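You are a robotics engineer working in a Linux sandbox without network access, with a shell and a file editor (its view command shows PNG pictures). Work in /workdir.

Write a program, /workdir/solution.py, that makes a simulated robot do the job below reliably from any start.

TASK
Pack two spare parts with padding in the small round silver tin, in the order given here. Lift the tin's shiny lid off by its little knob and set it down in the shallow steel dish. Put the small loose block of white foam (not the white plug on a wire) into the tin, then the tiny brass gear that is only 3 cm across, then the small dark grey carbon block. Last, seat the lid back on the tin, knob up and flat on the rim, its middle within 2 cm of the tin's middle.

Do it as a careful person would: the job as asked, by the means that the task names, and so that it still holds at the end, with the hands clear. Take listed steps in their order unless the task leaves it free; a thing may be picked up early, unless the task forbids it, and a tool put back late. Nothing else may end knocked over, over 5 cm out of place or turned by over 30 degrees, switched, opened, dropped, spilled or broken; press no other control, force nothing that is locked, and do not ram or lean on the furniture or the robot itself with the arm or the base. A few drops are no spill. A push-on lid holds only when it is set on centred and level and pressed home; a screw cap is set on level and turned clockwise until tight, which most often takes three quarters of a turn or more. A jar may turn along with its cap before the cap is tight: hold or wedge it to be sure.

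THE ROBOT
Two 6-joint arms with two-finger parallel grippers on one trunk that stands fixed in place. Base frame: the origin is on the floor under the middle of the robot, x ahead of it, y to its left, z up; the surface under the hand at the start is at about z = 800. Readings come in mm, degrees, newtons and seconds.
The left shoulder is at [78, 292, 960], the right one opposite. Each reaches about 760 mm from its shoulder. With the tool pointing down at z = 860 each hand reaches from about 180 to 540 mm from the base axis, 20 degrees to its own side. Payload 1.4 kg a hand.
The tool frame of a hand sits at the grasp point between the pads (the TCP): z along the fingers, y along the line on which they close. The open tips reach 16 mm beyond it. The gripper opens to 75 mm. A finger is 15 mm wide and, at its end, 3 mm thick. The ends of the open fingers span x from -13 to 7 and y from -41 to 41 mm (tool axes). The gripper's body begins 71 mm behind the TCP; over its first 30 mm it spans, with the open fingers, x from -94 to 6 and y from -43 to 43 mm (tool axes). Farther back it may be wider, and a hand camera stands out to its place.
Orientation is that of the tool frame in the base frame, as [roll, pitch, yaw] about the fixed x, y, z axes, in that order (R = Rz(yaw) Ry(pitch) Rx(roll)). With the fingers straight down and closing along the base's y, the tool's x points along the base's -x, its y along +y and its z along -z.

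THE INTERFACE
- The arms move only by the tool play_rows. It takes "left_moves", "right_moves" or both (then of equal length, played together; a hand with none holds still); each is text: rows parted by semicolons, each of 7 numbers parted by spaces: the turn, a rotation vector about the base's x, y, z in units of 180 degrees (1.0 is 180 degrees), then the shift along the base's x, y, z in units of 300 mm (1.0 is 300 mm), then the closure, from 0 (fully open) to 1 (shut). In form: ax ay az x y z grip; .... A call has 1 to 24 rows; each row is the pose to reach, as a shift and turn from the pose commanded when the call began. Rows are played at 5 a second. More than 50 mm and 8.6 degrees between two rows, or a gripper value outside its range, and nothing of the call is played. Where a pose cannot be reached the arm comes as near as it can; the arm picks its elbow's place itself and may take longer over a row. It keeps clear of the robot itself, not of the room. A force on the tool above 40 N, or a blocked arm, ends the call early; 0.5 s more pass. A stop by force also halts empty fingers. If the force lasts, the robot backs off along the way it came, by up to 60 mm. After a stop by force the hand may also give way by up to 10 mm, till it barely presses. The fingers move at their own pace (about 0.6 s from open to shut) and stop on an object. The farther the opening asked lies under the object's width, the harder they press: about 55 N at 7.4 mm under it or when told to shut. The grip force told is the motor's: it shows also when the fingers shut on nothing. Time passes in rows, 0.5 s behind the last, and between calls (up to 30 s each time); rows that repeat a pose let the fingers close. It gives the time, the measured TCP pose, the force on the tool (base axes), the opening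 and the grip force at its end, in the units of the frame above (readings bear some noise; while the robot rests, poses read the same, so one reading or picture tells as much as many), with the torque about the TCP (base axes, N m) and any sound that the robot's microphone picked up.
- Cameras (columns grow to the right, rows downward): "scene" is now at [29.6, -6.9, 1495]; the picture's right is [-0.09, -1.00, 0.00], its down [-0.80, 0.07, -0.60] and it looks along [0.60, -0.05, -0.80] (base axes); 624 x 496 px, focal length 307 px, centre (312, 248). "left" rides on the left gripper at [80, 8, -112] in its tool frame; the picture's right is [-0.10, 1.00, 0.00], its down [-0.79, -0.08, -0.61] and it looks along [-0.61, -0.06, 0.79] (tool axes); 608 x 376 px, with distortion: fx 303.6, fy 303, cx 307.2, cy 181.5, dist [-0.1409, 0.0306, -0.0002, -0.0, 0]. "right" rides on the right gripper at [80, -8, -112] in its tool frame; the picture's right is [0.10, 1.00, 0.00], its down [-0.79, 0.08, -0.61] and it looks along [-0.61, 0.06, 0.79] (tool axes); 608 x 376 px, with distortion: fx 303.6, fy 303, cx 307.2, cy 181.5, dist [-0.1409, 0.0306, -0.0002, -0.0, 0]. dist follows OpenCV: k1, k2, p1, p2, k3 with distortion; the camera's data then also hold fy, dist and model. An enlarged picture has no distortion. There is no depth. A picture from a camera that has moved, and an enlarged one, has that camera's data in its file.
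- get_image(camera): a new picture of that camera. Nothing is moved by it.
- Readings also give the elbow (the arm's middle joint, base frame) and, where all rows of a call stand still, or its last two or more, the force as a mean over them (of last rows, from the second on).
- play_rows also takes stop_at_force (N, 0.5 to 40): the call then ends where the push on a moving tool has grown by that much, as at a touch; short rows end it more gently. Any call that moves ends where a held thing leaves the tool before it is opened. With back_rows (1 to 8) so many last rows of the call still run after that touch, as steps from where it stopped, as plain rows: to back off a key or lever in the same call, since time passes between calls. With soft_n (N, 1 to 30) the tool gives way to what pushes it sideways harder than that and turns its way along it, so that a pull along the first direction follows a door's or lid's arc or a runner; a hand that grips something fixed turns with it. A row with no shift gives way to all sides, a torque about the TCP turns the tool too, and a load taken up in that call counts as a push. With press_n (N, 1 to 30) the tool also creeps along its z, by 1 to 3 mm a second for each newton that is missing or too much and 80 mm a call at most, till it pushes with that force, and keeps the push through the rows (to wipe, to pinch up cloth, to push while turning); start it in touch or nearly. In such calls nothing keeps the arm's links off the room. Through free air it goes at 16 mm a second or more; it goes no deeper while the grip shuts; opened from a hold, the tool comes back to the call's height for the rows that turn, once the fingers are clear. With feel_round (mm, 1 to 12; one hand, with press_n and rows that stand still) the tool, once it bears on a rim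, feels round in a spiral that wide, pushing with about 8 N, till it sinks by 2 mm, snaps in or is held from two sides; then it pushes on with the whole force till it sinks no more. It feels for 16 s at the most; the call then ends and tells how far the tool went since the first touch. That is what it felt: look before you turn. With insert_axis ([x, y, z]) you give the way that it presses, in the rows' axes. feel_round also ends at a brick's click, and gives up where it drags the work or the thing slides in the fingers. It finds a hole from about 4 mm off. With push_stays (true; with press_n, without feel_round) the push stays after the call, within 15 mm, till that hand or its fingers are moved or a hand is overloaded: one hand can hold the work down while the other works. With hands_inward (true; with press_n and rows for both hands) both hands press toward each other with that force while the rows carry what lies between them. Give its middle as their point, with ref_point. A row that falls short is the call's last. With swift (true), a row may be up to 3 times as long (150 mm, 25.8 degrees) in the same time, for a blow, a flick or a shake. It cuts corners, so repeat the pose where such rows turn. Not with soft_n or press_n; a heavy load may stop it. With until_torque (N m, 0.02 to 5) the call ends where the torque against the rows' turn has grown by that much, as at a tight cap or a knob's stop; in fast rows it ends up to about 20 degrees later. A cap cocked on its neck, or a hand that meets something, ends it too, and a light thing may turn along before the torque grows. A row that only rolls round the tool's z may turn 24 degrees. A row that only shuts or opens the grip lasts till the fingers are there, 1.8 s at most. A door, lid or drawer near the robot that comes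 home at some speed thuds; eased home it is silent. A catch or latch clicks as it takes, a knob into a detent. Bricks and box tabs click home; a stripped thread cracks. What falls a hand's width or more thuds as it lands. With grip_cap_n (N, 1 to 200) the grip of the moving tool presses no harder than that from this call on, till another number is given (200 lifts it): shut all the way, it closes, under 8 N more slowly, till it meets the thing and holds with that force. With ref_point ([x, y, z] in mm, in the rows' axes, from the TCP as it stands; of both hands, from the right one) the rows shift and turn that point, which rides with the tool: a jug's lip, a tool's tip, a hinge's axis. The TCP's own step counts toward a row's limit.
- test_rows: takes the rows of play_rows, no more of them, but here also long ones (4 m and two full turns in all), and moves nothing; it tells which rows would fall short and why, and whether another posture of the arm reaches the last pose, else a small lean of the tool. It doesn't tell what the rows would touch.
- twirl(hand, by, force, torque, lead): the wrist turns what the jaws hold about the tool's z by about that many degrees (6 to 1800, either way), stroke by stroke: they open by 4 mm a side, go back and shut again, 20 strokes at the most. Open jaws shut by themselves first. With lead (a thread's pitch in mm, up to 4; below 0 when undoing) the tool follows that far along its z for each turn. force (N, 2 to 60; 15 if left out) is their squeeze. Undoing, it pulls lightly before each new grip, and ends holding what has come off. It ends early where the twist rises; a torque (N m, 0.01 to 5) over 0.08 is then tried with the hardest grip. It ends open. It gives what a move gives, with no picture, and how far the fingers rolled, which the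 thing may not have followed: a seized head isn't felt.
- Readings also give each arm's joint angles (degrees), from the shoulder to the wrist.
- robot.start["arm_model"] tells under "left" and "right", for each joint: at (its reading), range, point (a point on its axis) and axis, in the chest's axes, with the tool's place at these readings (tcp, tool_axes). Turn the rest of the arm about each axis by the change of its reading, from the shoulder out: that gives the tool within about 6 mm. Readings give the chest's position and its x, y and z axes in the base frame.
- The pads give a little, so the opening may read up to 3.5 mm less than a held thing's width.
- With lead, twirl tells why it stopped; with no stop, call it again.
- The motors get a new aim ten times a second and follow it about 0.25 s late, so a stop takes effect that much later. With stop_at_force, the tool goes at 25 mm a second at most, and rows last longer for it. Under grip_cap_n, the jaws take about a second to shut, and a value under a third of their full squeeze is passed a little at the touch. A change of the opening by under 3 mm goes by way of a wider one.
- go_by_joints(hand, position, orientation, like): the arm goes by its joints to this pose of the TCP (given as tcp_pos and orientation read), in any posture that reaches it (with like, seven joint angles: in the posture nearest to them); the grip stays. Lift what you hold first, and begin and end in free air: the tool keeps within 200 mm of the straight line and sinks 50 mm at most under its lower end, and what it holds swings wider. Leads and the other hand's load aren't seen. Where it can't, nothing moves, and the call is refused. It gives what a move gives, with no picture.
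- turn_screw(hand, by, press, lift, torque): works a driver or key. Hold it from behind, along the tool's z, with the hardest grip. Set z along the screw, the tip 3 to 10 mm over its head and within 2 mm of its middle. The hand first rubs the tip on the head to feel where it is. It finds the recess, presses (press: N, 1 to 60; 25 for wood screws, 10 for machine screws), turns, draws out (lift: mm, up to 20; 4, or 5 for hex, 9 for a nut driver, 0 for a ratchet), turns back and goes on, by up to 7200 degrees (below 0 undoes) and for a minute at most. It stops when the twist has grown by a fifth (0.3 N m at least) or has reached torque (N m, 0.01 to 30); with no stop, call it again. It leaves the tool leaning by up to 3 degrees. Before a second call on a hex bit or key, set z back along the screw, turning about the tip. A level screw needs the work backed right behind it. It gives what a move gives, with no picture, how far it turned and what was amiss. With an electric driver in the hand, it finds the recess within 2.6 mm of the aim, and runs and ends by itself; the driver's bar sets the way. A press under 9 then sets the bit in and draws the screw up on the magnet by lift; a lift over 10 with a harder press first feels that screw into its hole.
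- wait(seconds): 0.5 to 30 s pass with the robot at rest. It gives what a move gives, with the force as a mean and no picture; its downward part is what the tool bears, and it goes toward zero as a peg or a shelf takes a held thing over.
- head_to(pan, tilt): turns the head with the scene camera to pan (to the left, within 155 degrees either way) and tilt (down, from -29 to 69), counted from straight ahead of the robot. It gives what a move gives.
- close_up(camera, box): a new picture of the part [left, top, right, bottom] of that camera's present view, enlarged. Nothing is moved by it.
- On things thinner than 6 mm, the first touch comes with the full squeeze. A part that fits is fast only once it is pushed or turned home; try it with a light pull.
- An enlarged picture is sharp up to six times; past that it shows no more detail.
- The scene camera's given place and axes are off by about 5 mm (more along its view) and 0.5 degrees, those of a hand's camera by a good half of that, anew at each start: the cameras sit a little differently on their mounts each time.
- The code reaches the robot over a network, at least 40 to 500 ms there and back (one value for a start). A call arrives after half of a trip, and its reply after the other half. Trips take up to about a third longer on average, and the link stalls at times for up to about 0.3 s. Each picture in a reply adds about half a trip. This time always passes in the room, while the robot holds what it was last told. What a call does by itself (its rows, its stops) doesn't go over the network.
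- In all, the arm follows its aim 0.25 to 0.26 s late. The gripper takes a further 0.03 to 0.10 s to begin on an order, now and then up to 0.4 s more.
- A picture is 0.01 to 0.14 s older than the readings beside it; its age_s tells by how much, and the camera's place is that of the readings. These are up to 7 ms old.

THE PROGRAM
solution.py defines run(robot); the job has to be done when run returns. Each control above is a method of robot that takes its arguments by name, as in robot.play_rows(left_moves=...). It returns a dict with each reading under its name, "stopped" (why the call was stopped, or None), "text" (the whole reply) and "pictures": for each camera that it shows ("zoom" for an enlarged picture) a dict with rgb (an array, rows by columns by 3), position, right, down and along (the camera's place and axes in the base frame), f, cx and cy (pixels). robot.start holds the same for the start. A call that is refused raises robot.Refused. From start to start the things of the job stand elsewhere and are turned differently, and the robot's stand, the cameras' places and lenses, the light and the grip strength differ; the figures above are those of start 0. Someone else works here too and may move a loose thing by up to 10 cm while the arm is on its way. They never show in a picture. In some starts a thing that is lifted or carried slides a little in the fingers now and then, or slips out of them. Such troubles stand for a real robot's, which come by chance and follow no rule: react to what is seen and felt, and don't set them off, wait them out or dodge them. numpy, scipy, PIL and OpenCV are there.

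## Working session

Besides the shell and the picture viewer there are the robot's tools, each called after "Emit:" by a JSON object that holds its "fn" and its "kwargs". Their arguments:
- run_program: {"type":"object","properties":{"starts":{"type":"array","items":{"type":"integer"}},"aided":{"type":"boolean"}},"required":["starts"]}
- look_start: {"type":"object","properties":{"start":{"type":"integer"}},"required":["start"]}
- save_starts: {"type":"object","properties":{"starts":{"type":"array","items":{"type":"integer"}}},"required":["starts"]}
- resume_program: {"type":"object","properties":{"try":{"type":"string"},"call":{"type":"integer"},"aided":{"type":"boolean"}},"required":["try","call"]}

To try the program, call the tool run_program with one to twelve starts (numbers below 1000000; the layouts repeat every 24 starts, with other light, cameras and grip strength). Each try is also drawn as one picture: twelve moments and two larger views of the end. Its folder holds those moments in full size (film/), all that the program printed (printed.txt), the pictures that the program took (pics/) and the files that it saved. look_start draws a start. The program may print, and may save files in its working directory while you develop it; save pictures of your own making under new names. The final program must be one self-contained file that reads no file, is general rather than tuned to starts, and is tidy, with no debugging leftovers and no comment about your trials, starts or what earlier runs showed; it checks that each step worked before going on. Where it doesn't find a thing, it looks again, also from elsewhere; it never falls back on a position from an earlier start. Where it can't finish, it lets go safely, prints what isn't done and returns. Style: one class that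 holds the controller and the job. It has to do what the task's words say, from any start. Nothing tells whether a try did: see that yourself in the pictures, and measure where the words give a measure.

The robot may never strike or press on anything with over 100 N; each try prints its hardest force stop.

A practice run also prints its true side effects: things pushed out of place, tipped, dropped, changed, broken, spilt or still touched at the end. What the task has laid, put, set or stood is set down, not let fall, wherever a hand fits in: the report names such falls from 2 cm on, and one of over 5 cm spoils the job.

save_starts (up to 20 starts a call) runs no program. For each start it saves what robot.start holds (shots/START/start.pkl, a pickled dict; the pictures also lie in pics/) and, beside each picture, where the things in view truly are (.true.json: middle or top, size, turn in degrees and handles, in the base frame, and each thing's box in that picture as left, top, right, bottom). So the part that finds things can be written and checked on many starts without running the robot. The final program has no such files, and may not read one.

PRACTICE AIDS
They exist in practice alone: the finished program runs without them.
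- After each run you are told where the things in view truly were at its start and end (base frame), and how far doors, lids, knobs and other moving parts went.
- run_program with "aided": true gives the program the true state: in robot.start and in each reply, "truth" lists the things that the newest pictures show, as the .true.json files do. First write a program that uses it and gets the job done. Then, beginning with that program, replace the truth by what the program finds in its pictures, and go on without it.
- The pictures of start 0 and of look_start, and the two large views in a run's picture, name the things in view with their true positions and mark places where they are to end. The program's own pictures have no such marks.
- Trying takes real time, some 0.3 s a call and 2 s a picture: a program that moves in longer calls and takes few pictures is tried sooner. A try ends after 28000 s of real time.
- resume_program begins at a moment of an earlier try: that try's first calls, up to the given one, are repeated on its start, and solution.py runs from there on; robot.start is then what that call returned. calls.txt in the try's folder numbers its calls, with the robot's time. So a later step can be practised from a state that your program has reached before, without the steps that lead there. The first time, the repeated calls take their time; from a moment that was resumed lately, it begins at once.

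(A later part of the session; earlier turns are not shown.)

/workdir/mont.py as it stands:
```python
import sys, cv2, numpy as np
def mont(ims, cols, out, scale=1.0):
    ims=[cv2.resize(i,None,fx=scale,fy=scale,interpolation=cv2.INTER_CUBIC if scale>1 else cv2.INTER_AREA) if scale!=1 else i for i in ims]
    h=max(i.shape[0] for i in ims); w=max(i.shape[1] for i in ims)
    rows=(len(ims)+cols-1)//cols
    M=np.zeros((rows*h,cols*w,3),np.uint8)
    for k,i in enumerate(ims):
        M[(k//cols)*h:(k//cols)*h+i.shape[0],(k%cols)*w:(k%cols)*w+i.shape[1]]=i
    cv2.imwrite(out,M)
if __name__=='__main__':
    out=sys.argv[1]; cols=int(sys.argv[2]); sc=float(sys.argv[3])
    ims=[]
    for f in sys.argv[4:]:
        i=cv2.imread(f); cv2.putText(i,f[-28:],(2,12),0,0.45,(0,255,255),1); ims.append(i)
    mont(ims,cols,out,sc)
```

View /workdir/v/a.png

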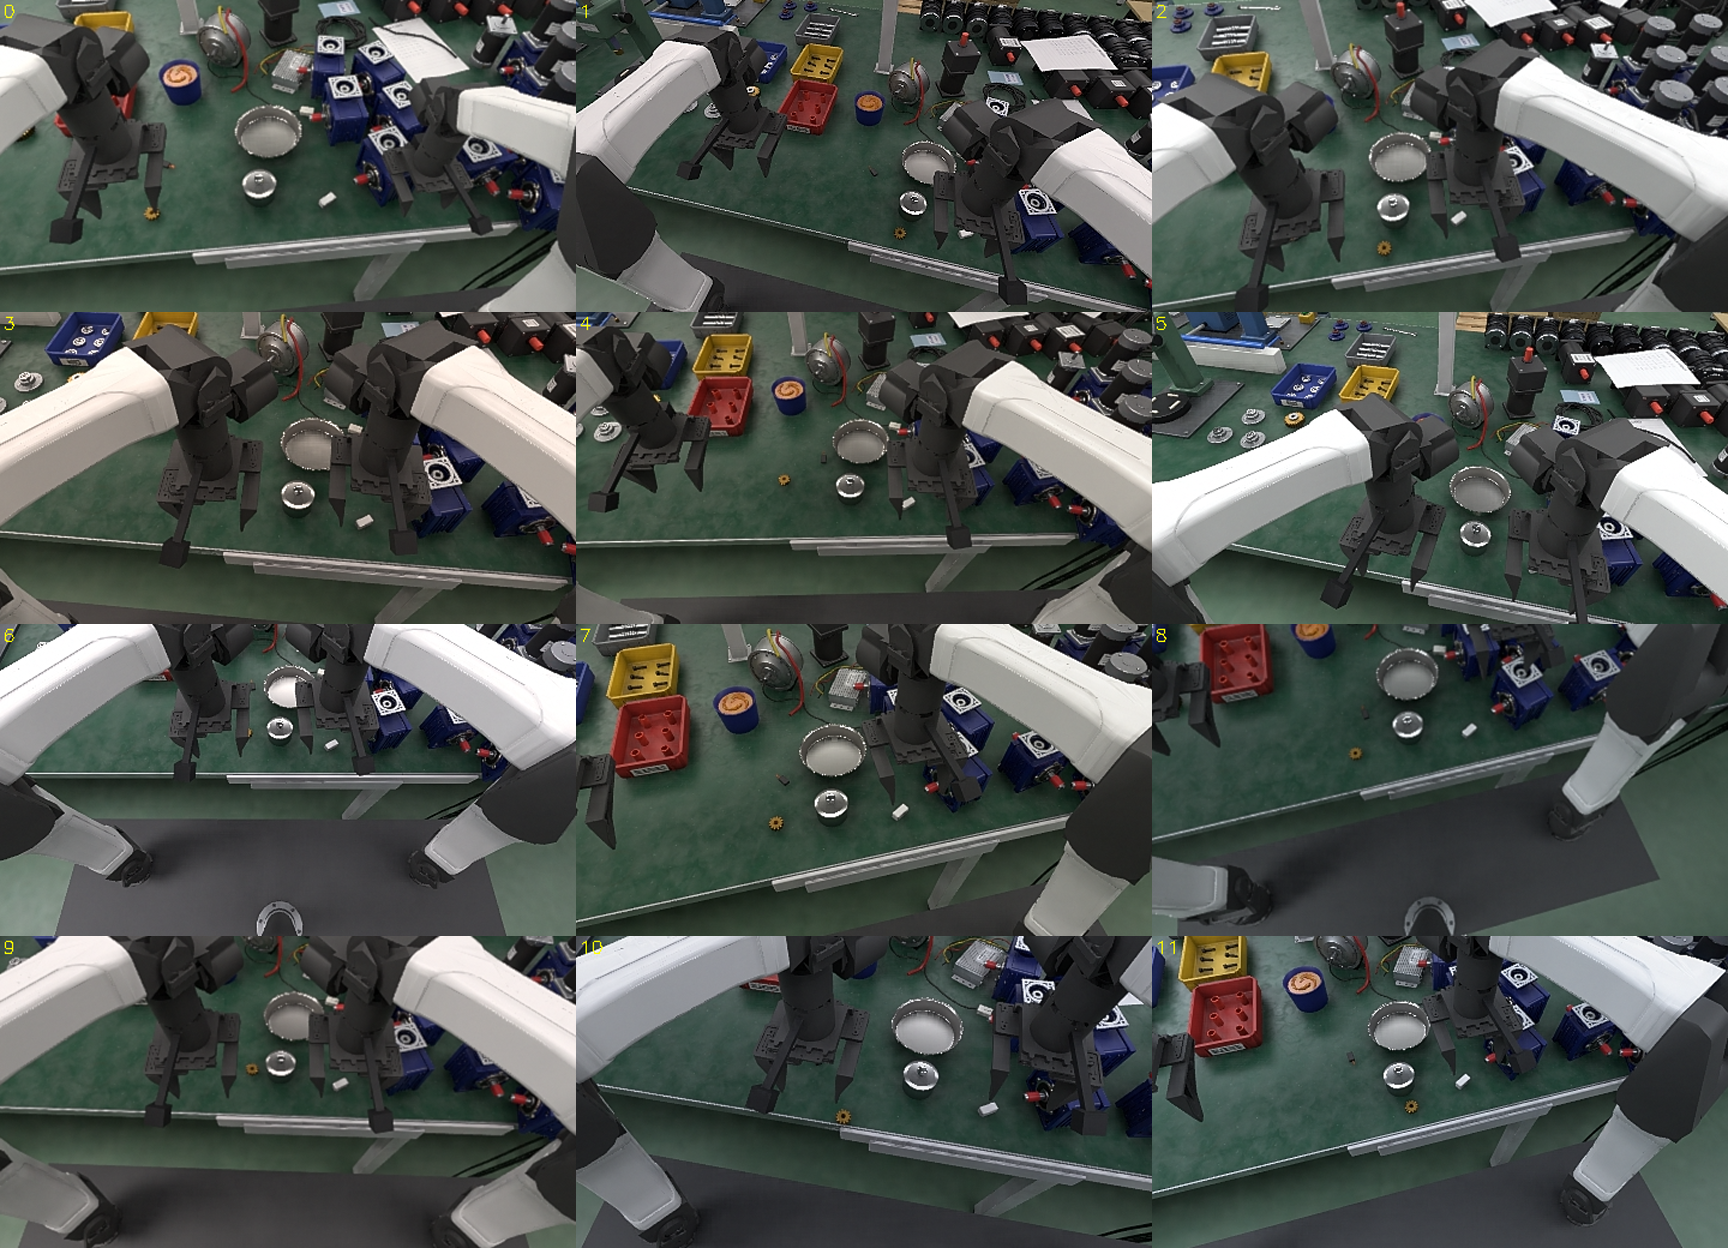

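View /workdir/v/b.png

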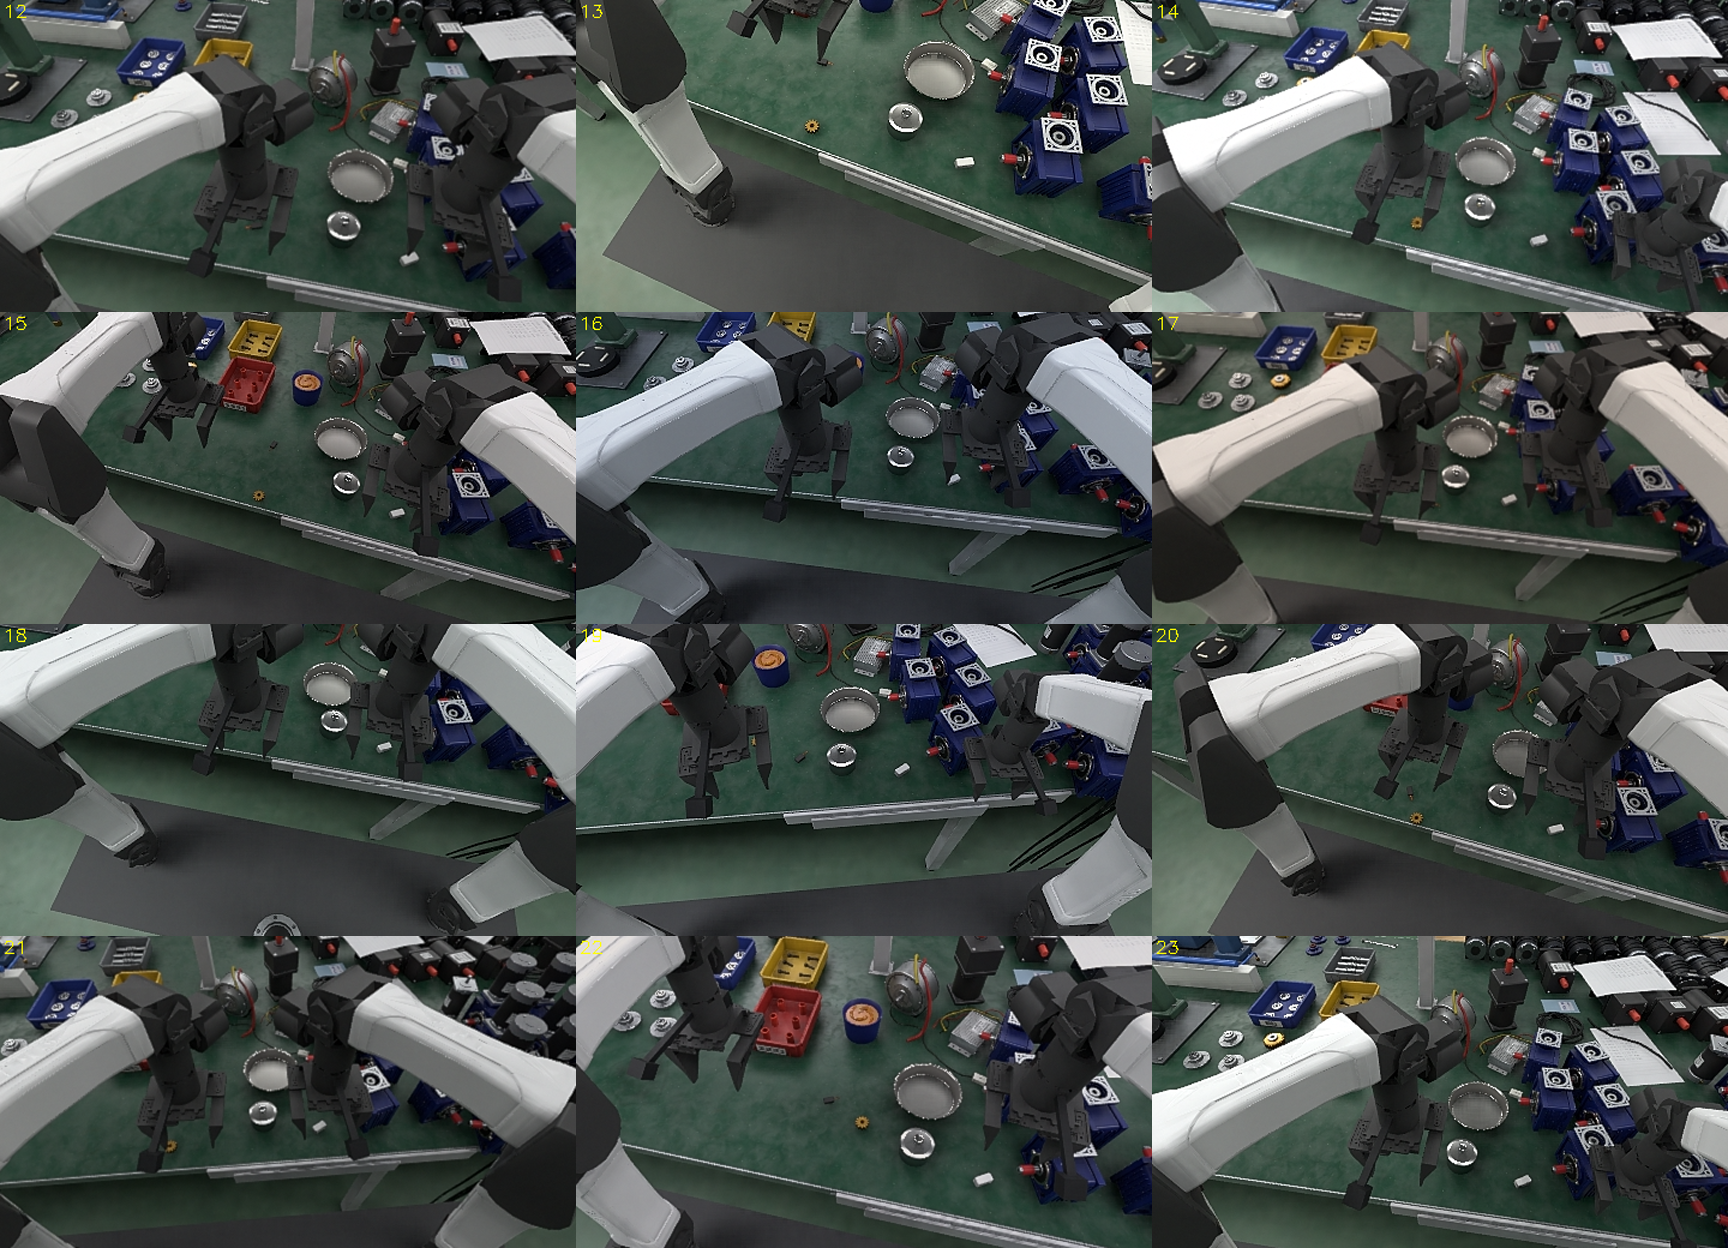

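```bash
cd /workdir; cat > lib0.py <<'E'
import numpy as np, pickle, cv2
from scipy.spatial.transform import Rotation as Rot
DOWN=np.diag([-1.,1,-1])
def Rz(a): return Rot.from_euler('z',a,degrees=True).as_matrix()
class B:
    def __init__(s,robot):
        s.r=robot; s.last=robot.start; s.log=[]; s.g={'left':0.,'right':0.}
    def rec(s,tag,rep):
        s.last={**s.last,**rep}; s.log.append((tag,rep)); return rep
    def pose(s,h):
        return np.array(s.last[h+'_tcp_pos'],float), Rot.from_euler('xyz',s.last[h+'_orientation'],degrees=True).as_matrix()
    def rel(s,h,d,rv=(0,0,0),g=None,step=40,hold=0,tag='',**k):
        d=np.array(d,float); rv=np.array(rv,float)
        if g is not None: s.g[h]=g
        n=int(max(1,np.ceil(np.linalg.norm(d)/step),np.ceil(np.linalg.norm(rv)/8)))
        rows=[np.r_[rv/180*i/n,d/300*i/n,s.g[h]] for i in range(1,n+1)]
        rows+= [rows[-1]]*hold
        rep=s.r.play_rows(**{h+'_moves':';'.join(' '.join(f'{x:.5f}' for x in r) for r in rows)},**k)
        s.rec(tag or 'rel',rep)
        print(tag,h,'d',d.round(1),'rv',rv.round(1),'->',rep[h+'_tcp_pos'],rep[h+'_orientation'],'F',rep[h+'_wrist_force'],rep[h+'_opening'],rep[h+'_finger_force'],'t',rep['time'],rep['stopped'],list(rep.get('pictures',{})))
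        return rep
    def go(s,h,p,R=DOWN,**k):
        p0,R0=s.pose(h)
        return s.rel(h,np.array(p)-p0,Rot.from_matrix(R@R0.T).as_rotvec(degrees=True),**k)
    def img(s,c,tag=''): return s.rec(tag or 'img',s.r.get_image(camera=c))
    def zoom(s,c,box,tag=''): return s.rec(tag or 'zoom',s.r.close_up(camera=c,box=[int(b) for b in box]))
    def save(s): pickle.dump((s.r.start,s.log),open('log.pkl','wb'))
def proj(p,X):
    d=np.array(X,float)-p['position']; z=d@p['along']
    x,y=d@p['right']/z,d@p['down']/z
    if 'dist' in p:
        r2=x*x+y*y; k=1+p['dist'][0]*r2+p['dist'][1]*r2*r2; x*=k;y*=k
    return np.array([p['cx']+p['f']*x,p['cy']+p.get('fy',p['f'])*y])
E
cat lib0.py > solution.py; cat >> solution.py <<'E'
def run(robot):
    b=B(robot)
    print(robot.start.keys()); print(type(robot.start['truth']))
    T={t['name']:t for t in (robot.start['truth'] if isinstance(robot.start['truth'],list) else robot.start['truth']['things'])}
    b.go('left',[250,380,1050])
    r=b.go('right',[305,-300,1050]); print(r['text'])
    r=b.rec('head',robot.head_to(pan=0,tilt=57)); print(r['text'])
    r=b.img('scene'); p=r['pictures']['scene']; print(r['text'])
    for n in ['plug','steel parts dish','foam piece','brass pinion','carbon brush']:
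        u=proj(p,T[n]['centre'])
        r=b.zoom('scene',[u[0]-52,u[1]-41,u[0]+52,u[1]+41],n)
    print(r['text'],{k:(v if k!='rgb' else v.shape) for k,v in r['pictures']['zoom'].items()})
    for n,z in [('plug',920),('brass pinion',870),('carbon brush',870)]:
        c=T[n]['centre']
        b.go('left',[c[0],c[1],980])
        b.go('left',[c[0],c[1],z])
        b.go('left',[c[0],c[1],z])
        r=b.img('left'); p=r['pictures']['left']; u=proj(p,c)
        r=b.zoom('left',[u[0]-100,u[1]-62,u[0]+100,u[1]+62],n)
        r=b.img('scene'); p=r['pictures']['scene']; u=proj(p,[c[0],c[1],z])
        r=b.zoom('scene',[u[0]-78,u[1]-62,u[0]+78,u[1]+62],n)
        b.go('left',[c[0],c[1],980])
    print(r['text'])
    b.rel('left',[0,0,0],g=1,hold=3); b.img('left')
    b.rel('left',[0,0,0],g=0.5,hold=3); b.img('left')
    b.save()
E
```

```text
(no output)
```

Emit:
{"fn": "run_program", "kwargs": {"starts": [0], "aided": true}}

```text
start 0: the program ran to its end; ended at 28 s after 37 calls; force stops 0; side effects: none; picture: runs/003_start0/film.png
truly, at the start (base frame, mm): plug middle [410.0, 0.0, 853.0], turned -180.0 degrees; steel parts dish middle [550.0, -30.0, 821.0], turned 180.0 degrees; foam piece middle [375.0, -139.0, 809.0]; dross tin middle [410.0, 0.0, 820.0], turned -180.0 degrees; brass pinion middle [381.0, 223.0, 806.0], turned 38.0 degrees; carbon brush middle [499.0, 203.0, 804.0], turned -120.0 degrees; worm gearbox middle [417.0, -269.0, 859.0], turned -164.0 degrees; output shaft middle [396.0, -212.0, 850.0], turned to -0.0 degrees (shut -2.0, open 2.0); worm gearbox middle [413.0, -453.0, 859.0], turned -80.0 degrees; output shaft middle [414.0, -457.0, 850.0], turned to 0.0 degrees (shut -2.0, open 2.0); output shaft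 middle [332.0, -511.0, 850.0], turned to -0.0 degrees (shut -2.0, open 2.0); output shaft middle [519.0, -276.0, 850.0], turned to -0.0 degrees (shut -2.0, open 2.0); worm gearbox middle [541.0, -333.0, 859.0], turned -162.0 degrees; worm gearbox middle [321.0, -571.0, 859.0], turned 166.0 degrees; worm gearbox middle [575.0, -207.0, 859.0], turned -178.0 degrees; output shaft middle [569.0, -146.0, 850.0], turned to -0.0 degrees (shut -2.0, open 2.0)
truly, at the end (base frame, mm): plug middle [410.0, 0.0, 853.0], turned -180.0 degrees; steel parts dish middle [550.0, -30.0, 821.0], turned 180.0 degrees; foam piece middle [375.0, -139.0, 809.0]; dross tin middle [410.0, 0.0, 820.0], turned -180.0 degrees; brass pinion middle [381.0, 223.0, 806.0], turned 38.0 degrees; carbon brush middle [499.0, 203.0, 804.0], turned -120.0 degrees; worm gearbox middle [417.0, -269.0, 859.0], turned -164.0 degrees; shaft sleeve middle [643.0, 347.0, 820.0], turned -71.0 degrees; output shaft middle [396.0, -212.0, 850.0], turned to -0.0 degrees (shut -2.0, open 2.0); grease tub middle [724.0, 176.0, 838.0], turned -180.0 degrees; worm gearbox middle [413.0, -453.0, 859.0], turned -80.0 degrees; shaft sleeve middle [701.0, 350.0, 820.0], turned -67.0 degrees; output shaft middle [414.0, -457.0, 850.0], turned to 0.0 degrees (shut -2.0, open 2.0); shaft sleeve middle [645.0, 412.0, 820.0], turned -93.0 degrees; sleeve tote middle [700.0, 380.0, 825.0], turned -90.0 degrees; output shaft middle [332.0, -511.0, 850.0], turned to -0.0 degrees (shut -2.0, open 2.0)
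truly, parts that move: output shaft turns from -2 (shut) to 2 (open) degrees: -0 at the start, -0 to -0 on the way, -0 at the end; output shaft turns from -2 (shut) to 2 (open) degrees: 0 at the start, 0 to 0 on the way, 0 at the end; output shaft turns from -2 (shut) to 2 (open) degrees: -0 at the start, -0 to -0 on the way, -0 at the end; output shaft turns from -2 (shut) to 2 (open) degrees: -0 at the start, -0 to -0 on the way, -0 at the end; output shaft turns from -2 (shut) to 2 (open) degrees: -0 at the start, -0 to -0 on the way, -0 at the end
orce: 0.1
right_joint angles: [0.1, 4.3, 0.0, 87.8, 87.7, 90.2, -0.2]
right_elbow: [100.7, -300.2, 1223.0]
chest position: [-0.1, -0.1, 960.1]
chest axes: [[1.0, 0.0, 0.0], [0.0, 1.0, 0.0], [0.0, 0.0, 1.0]]
head pan, tilt: [-0.1, 56.9]
taken
6.00 times; it has an f, cx and cy of its own {'position': array([ 2.6000e+01, -1.0000e-01,  1.4903e+03]), 'right': array([-0.0013, -1.    ,  0.    ]), 'down': array([-0.8379,  0.0011, -0.5458]), 'along': array([ 5.458e-01, -7.000e-04, -8.379e-01]), 'f': 1841.0, 'cx': 768.0, 'cy': 296.0, 'age_s': 0.04, 'rgb': (496, 624, 3)}
 left d [ 136.3 -242.5  -54.2] rv [-0.3  0.4 -0.1] -> [360.4, 85.1, 998.3] [-179.4, 0.8, 179.7] F [-4.5, 3.5, -3.7] 75.0 0.0 t 7.3 None []
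 left d [ 49.6 -85.1 -78.3] rv [0.6 0.8 0.3] -> [397.0, 21.4, 940.2] [-179.4, 0.6, 180.0] F [-5.7, 4.4, -2.1] 75.0 0.1 t 8.8 None []
 left d [ 13.  -21.4 -20.2] rv [0.6 0.6 0. ] -> [400.2, 14.9, 932.1] [-179.4, 0.6, 180.0] F [-6.6, 5.7, -1.9] 75.0 0.0 t 9.6 None []
 left d [  9.8 -14.9  47.9] rv [0.6 0.6 0. ] -> [400.3, 14.7, 933.8] [-179.4, 0.5, 180.0] F [-10.8, 8.2, -4.3] 75.0 0.0 t 11.4 None []
 left d [-19.3 208.3  46.2] rv [0.6 0.5 0. ] -> [381.6, 220.7, 976.3] [179.5, -0.5, -179.8] F [-3.5, -0.2, -1.8] 75.0 0.1 t 13.3 None []
 left d [  -0.6    2.3 -106.3] rv [-0.5 -0.5 -0.2] -> [381.7, 223.1, 876.5] [-179.9, 1.1, -179.6] F [0.6, -1.0, 3.1] 75.0 0.1 t 14.6 None []
 left d [-0.7 -0.1 -6.5] rv [ 0.1  1.1 -0.4] -> [378.3, 224.5, 867.2] [179.8, -0.6, 179.7] F [-2.9, -0.1, 0.1] 75.0 0.0 t 15.4 None []
 left d [  2.7  -1.5 112.8] rv [-0.2 -0.6  0.3] -> [380.7, 223.8, 970.7] [179.9, -1.3, 179.8] F [-4.2, 0.3, -3.4] 75.0 0.0 t 17.7 None []
 left d [118.3 -20.8   9.3] rv [-0.1 -1.3  0.2] -> [440.8, 211.9, 982.1] [-179.6, 1.2, 179.8] F [-6.8, 1.6, -2.3] 75.0 0.0 t 18.9 None []
 left d [  58.2   -8.9 -112.1] rv [0.4 1.2 0.2] -> [497.6, 203.8, 872.1] [-179.9, 0.0, 180.0] F [7.5, -1.7, 0.9] 75.0 0.1 t 20.6 None []
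 left d [ 1.4 -0.8 -2.1] rv [ 0.1 -0.   0. ] -> [497.8, 203.4, 871.7] [-179.9, 0.0, 180.0] F [-1.2, 0.7, 0.1] 75.0 0.2 t 21.5 None []
 left d [  1.2  -0.4 108.3] rv [ 0.1 -0.   0. ] -> [504.8, 202.0, 908.8] [-179.6, 1.6, -180.0] F [2.3, -0.2, 0.2] 75.0 0.0 t 23.5 None []
4.00 times; it has an f, cx and cy of its own
 left d [0. 0. 0.] rv [0. 0. 0.] -> [500.8, 202.5, 903.5] [-179.9, 0.3, -179.9] F [4.1, -0.2, -0.1] 0.0 37.3 t 25.3 None []
 left d [0. 0. 0.] rv [0. 0. 0.] -> [500.9, 202.5, 903.9] [-179.8, 0.4, -179.9] F [-4.0, 0.2, -1.9] 37.9 0.1 t 27.4 None []
```

```bash
cd /workdir; ls runs/003_start0 runs/003_start0/pics; head -c 3000 runs/003_start0/printed.txt; cat runs/003_start0/calls.txt | head -20
```

```text
runs/003_start0:
calls.txt
film
film.png
log.pkl
pics
printed.txt
solution.py

runs/003_start0/pics:
000_left.json
000_left.png
000_right.json
000_right.png
000_scene.json
000_scene.png
004_scene.json
004_scene.png
005_zoom.json
005_zoom.png
006_zoom.json
006_zoom.png
007_zoom.json
007_zoom.png
008_zoom.json
008_zoom.png
009_zoom.json
009_zoom.png
014_left.json
014_left.png
015_zoom.json
015_zoom.png
016_scene.json
016_scene.png
017_zoom.json
017_zoom.png
023_left.json
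023_left.png
024_zoom.json
024_zoom.png
025_scene.json
025_scene.png
026_zoom.json
026_zoom.png
032_left.json
032_left.png
033_zoom.json
033_zoom.png
034_scene.json
034_scene.png
035_zoom.json
035_zoom.png
038_left.json
038_left.png
041_left.json
041_left.png
dict_keys(['stopped', 'text', 'time', 'left_tcp_pos', 'left_orientation', 'left_wrist_force', 'left_moment', 'left_opening', 'left_finger_force', 'left_joint angles', 'left_elbow', 'right_tcp_pos', 'right_orientation', 'right_wrist_force', 'right_moment', 'right_opening', 'right_finger_force', 'right_joint angles', 'right_elbow', 'chest position', 'chest axes', 'head pan, tilt', 'truth', 'pictures', 'arm_model'])
<class 'list'>
 left d [-28.  193.8  18.9] rv [-0.2  0.2  0.1] -> [273.8, 242.5, 1034.3] [179.7, 0.4, -180.0] F [3.9, -2.1, 2.4] 75.0 0.1 t 1.1 None []
 right d [ -0.3   0.4 165.6] rv [ 0.5  0.  -0.5] -> [303.7, -300.4, 1033.7] [-179.8, 0.2, -179.7] F [-3.6, -0.4, -1.8] 74.8 0.1 t 2.7 None []
time: 2.7
left_tcp_pos: [273.8, 242.5, 1034.2]
left_orientation: [179.7, 0.4, -179.9]
left_wrist_force: [1.9, -1.1, 1.5]
left_moment: [-0.01, -0.05, 0.04]
left_opening: 75.0
left_finger_force: 0.1
left_joint angles: [12.8, -0.9, 0.0, 93.1, 87.5, 90.4, 12.9]
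left_elbow: [75.1, 291.7, 1223.9]
right_tcp_pos: [303.7, -300.4, 1033.7]
right_orientation: [-179.8, 0.2, -179.7]
right_wrist_force: [-3.6, -0.4, -1.8]
right_moment: [-0.07, -0.05, -0.01]
right_opening: 74.8
right_finger_force: 0.1
right_joint angles: [0.1, 4.4, 0.0, 87.8, 87.7, 90.2, -0.2]
right_elbow: [100.7, -300.2, 1223.0]
right hand out of reach, approached as far as the arm can: row 5 (row 5: joint 4 at its end (1 is at the shoulder); short by 15.0 mm and 0.0 degrees)
right joints allow a turn about the tool's z of: [120.0, -120.0]
chest position: [-0.1, -0.1, 960.1]
chest axes: [[1.0, 0.0, 0.0], [0.0, 1.0, 0.0], [0.0, 0.0, 1.0]]
head pan, tilt: [-5.3, 53.3]
time: 3.9
left_tcp_pos: [273.7, 242.5, 1034.2]
left_orientation: [179.7, 0.4, -179.9]
left_wrist_force: [2.5, -1.9, 2.6]
left_moment: [0.04, -0.03, 0.05]
left_opening: 75.0
left_finger_force: 0.2
left_joint angles: [12.8, -0.9, 0.0, 93.1, 87.5, 90.4, 12.9]
left_elbow: [75.1, 291.7, 1223.9]
right_tcp_pos: [303.8, -300.4, 1033.7]
right_orientation: [-179.8, 0.2, -179.7]
right_wrist_force: [-2.3, 0.1, -2.3]
right_moment: [-0.02, -0.05, 0.05]
right_opening: 74.8
right_finger_force: 0.1
right_joint angles: [0.1, 4.3, 0.0, 87.8, 87.7, 90.2, -0.2]
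right_elbow: [100.7, -300.2, 1223.0]
chest position: [-0.1, -0.1, 960.1]
chest axes: [[1.0, 0.0, 0.0], [0.0, 1.0, 0.0], [0.0, 0.0, 1.0]]
head pan, tilt: [-0.1, 56.9]
taken
6.00 times; it has an f, cx and cy of its own {'position': array([ 2.6000e+01, -1.0000e-01,  1.4903e+03]), 'right': array([-0.0013, -1.    ,  0.    ]), 'down': array([-0.8379,  0.0011, -0.5458]), 'along': array([ 5.458e-01, -7.000e-04, -8.379e-01]), 'f': 1841.0, 'cx': 768.0, 'cy': 296.0, 'age_s': 0.04, 'rgb': (496, 624, 3)}
 left d [ 136.3 -242.5  -54.2] rv [-0.3  0.4 -0.1] -> [360.4, 85.1, 998.3] [-179.4, 0.8, 179.7] F [-4.5, 3.5, -3.7] 75.0 0.0 t 7.3 None []
 left d [ 49.6 -85.1 -78.3] rv [0.6 0.8 0.3] -> [397.0, 21.4, 940.2] [-179.4, 0.6, 180.0] F [-5.7, 4.4, -2.1] 75.0 0.1 t 8.8 None []
 left d [ 13.  -21.4 -20.2] rv [0.6 0.6 01 1.1 s play_rows
2 2.7 s play_rows
3 3.9 s head_to
4 4.1 s get_image
5 4.4 s close_up
6 4.6 s close_up
7 4.8 s close_up
8 5.1 s close_up
9 5.3 s close_up
10 7.3 s play_rows
11 8.8 s play_rows
12 9.6 s play_rows
13 9.8 s get_image
14 10.0 s close_up
15 10.2 s get_image
16 10.5 s close_up
17 11.4 s play_rows
18 13.3 s play_rows
19 14.6 s play_rows
20 15.4 s play_rows
```

View /workdir/runs/003_start0/film.png

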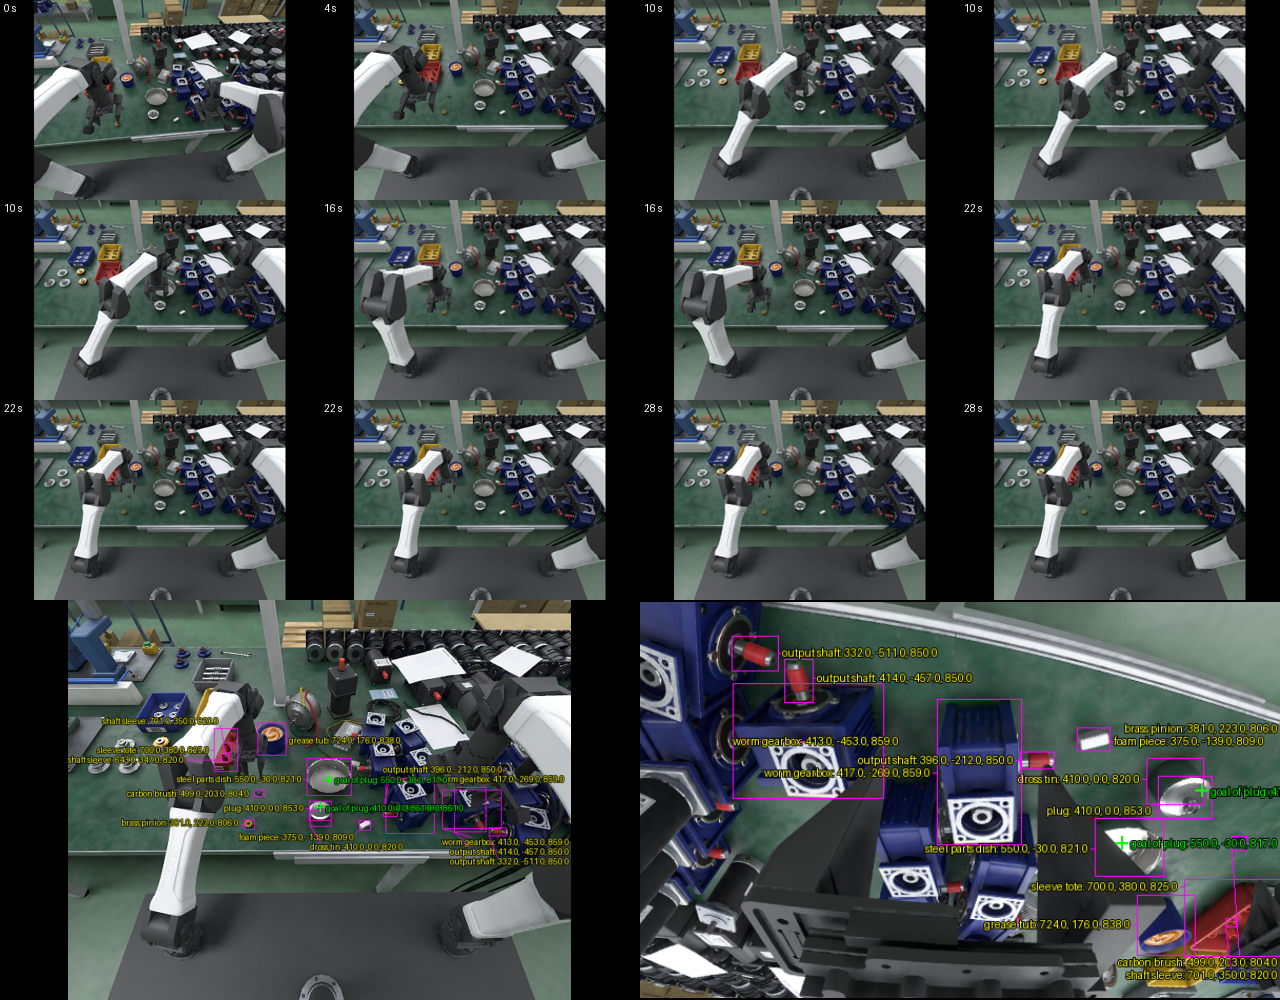

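```bash
cd /workdir; P=runs/003_start0/pics; python3 mont.py v/a.png 3 1 $P/004_scene.png $P/00[5-9]_zoom.png; python3 mont.py v/b.png 3 1 $P/014_left.png $P/015_zoom.png $P/017_zoom.png $P/023_left.png $P/024_zoom.png $P/026_zoom.png $P/032_left.png $P/033_zoom.png $P/035_zoom.png
```

```text
(no output)
```

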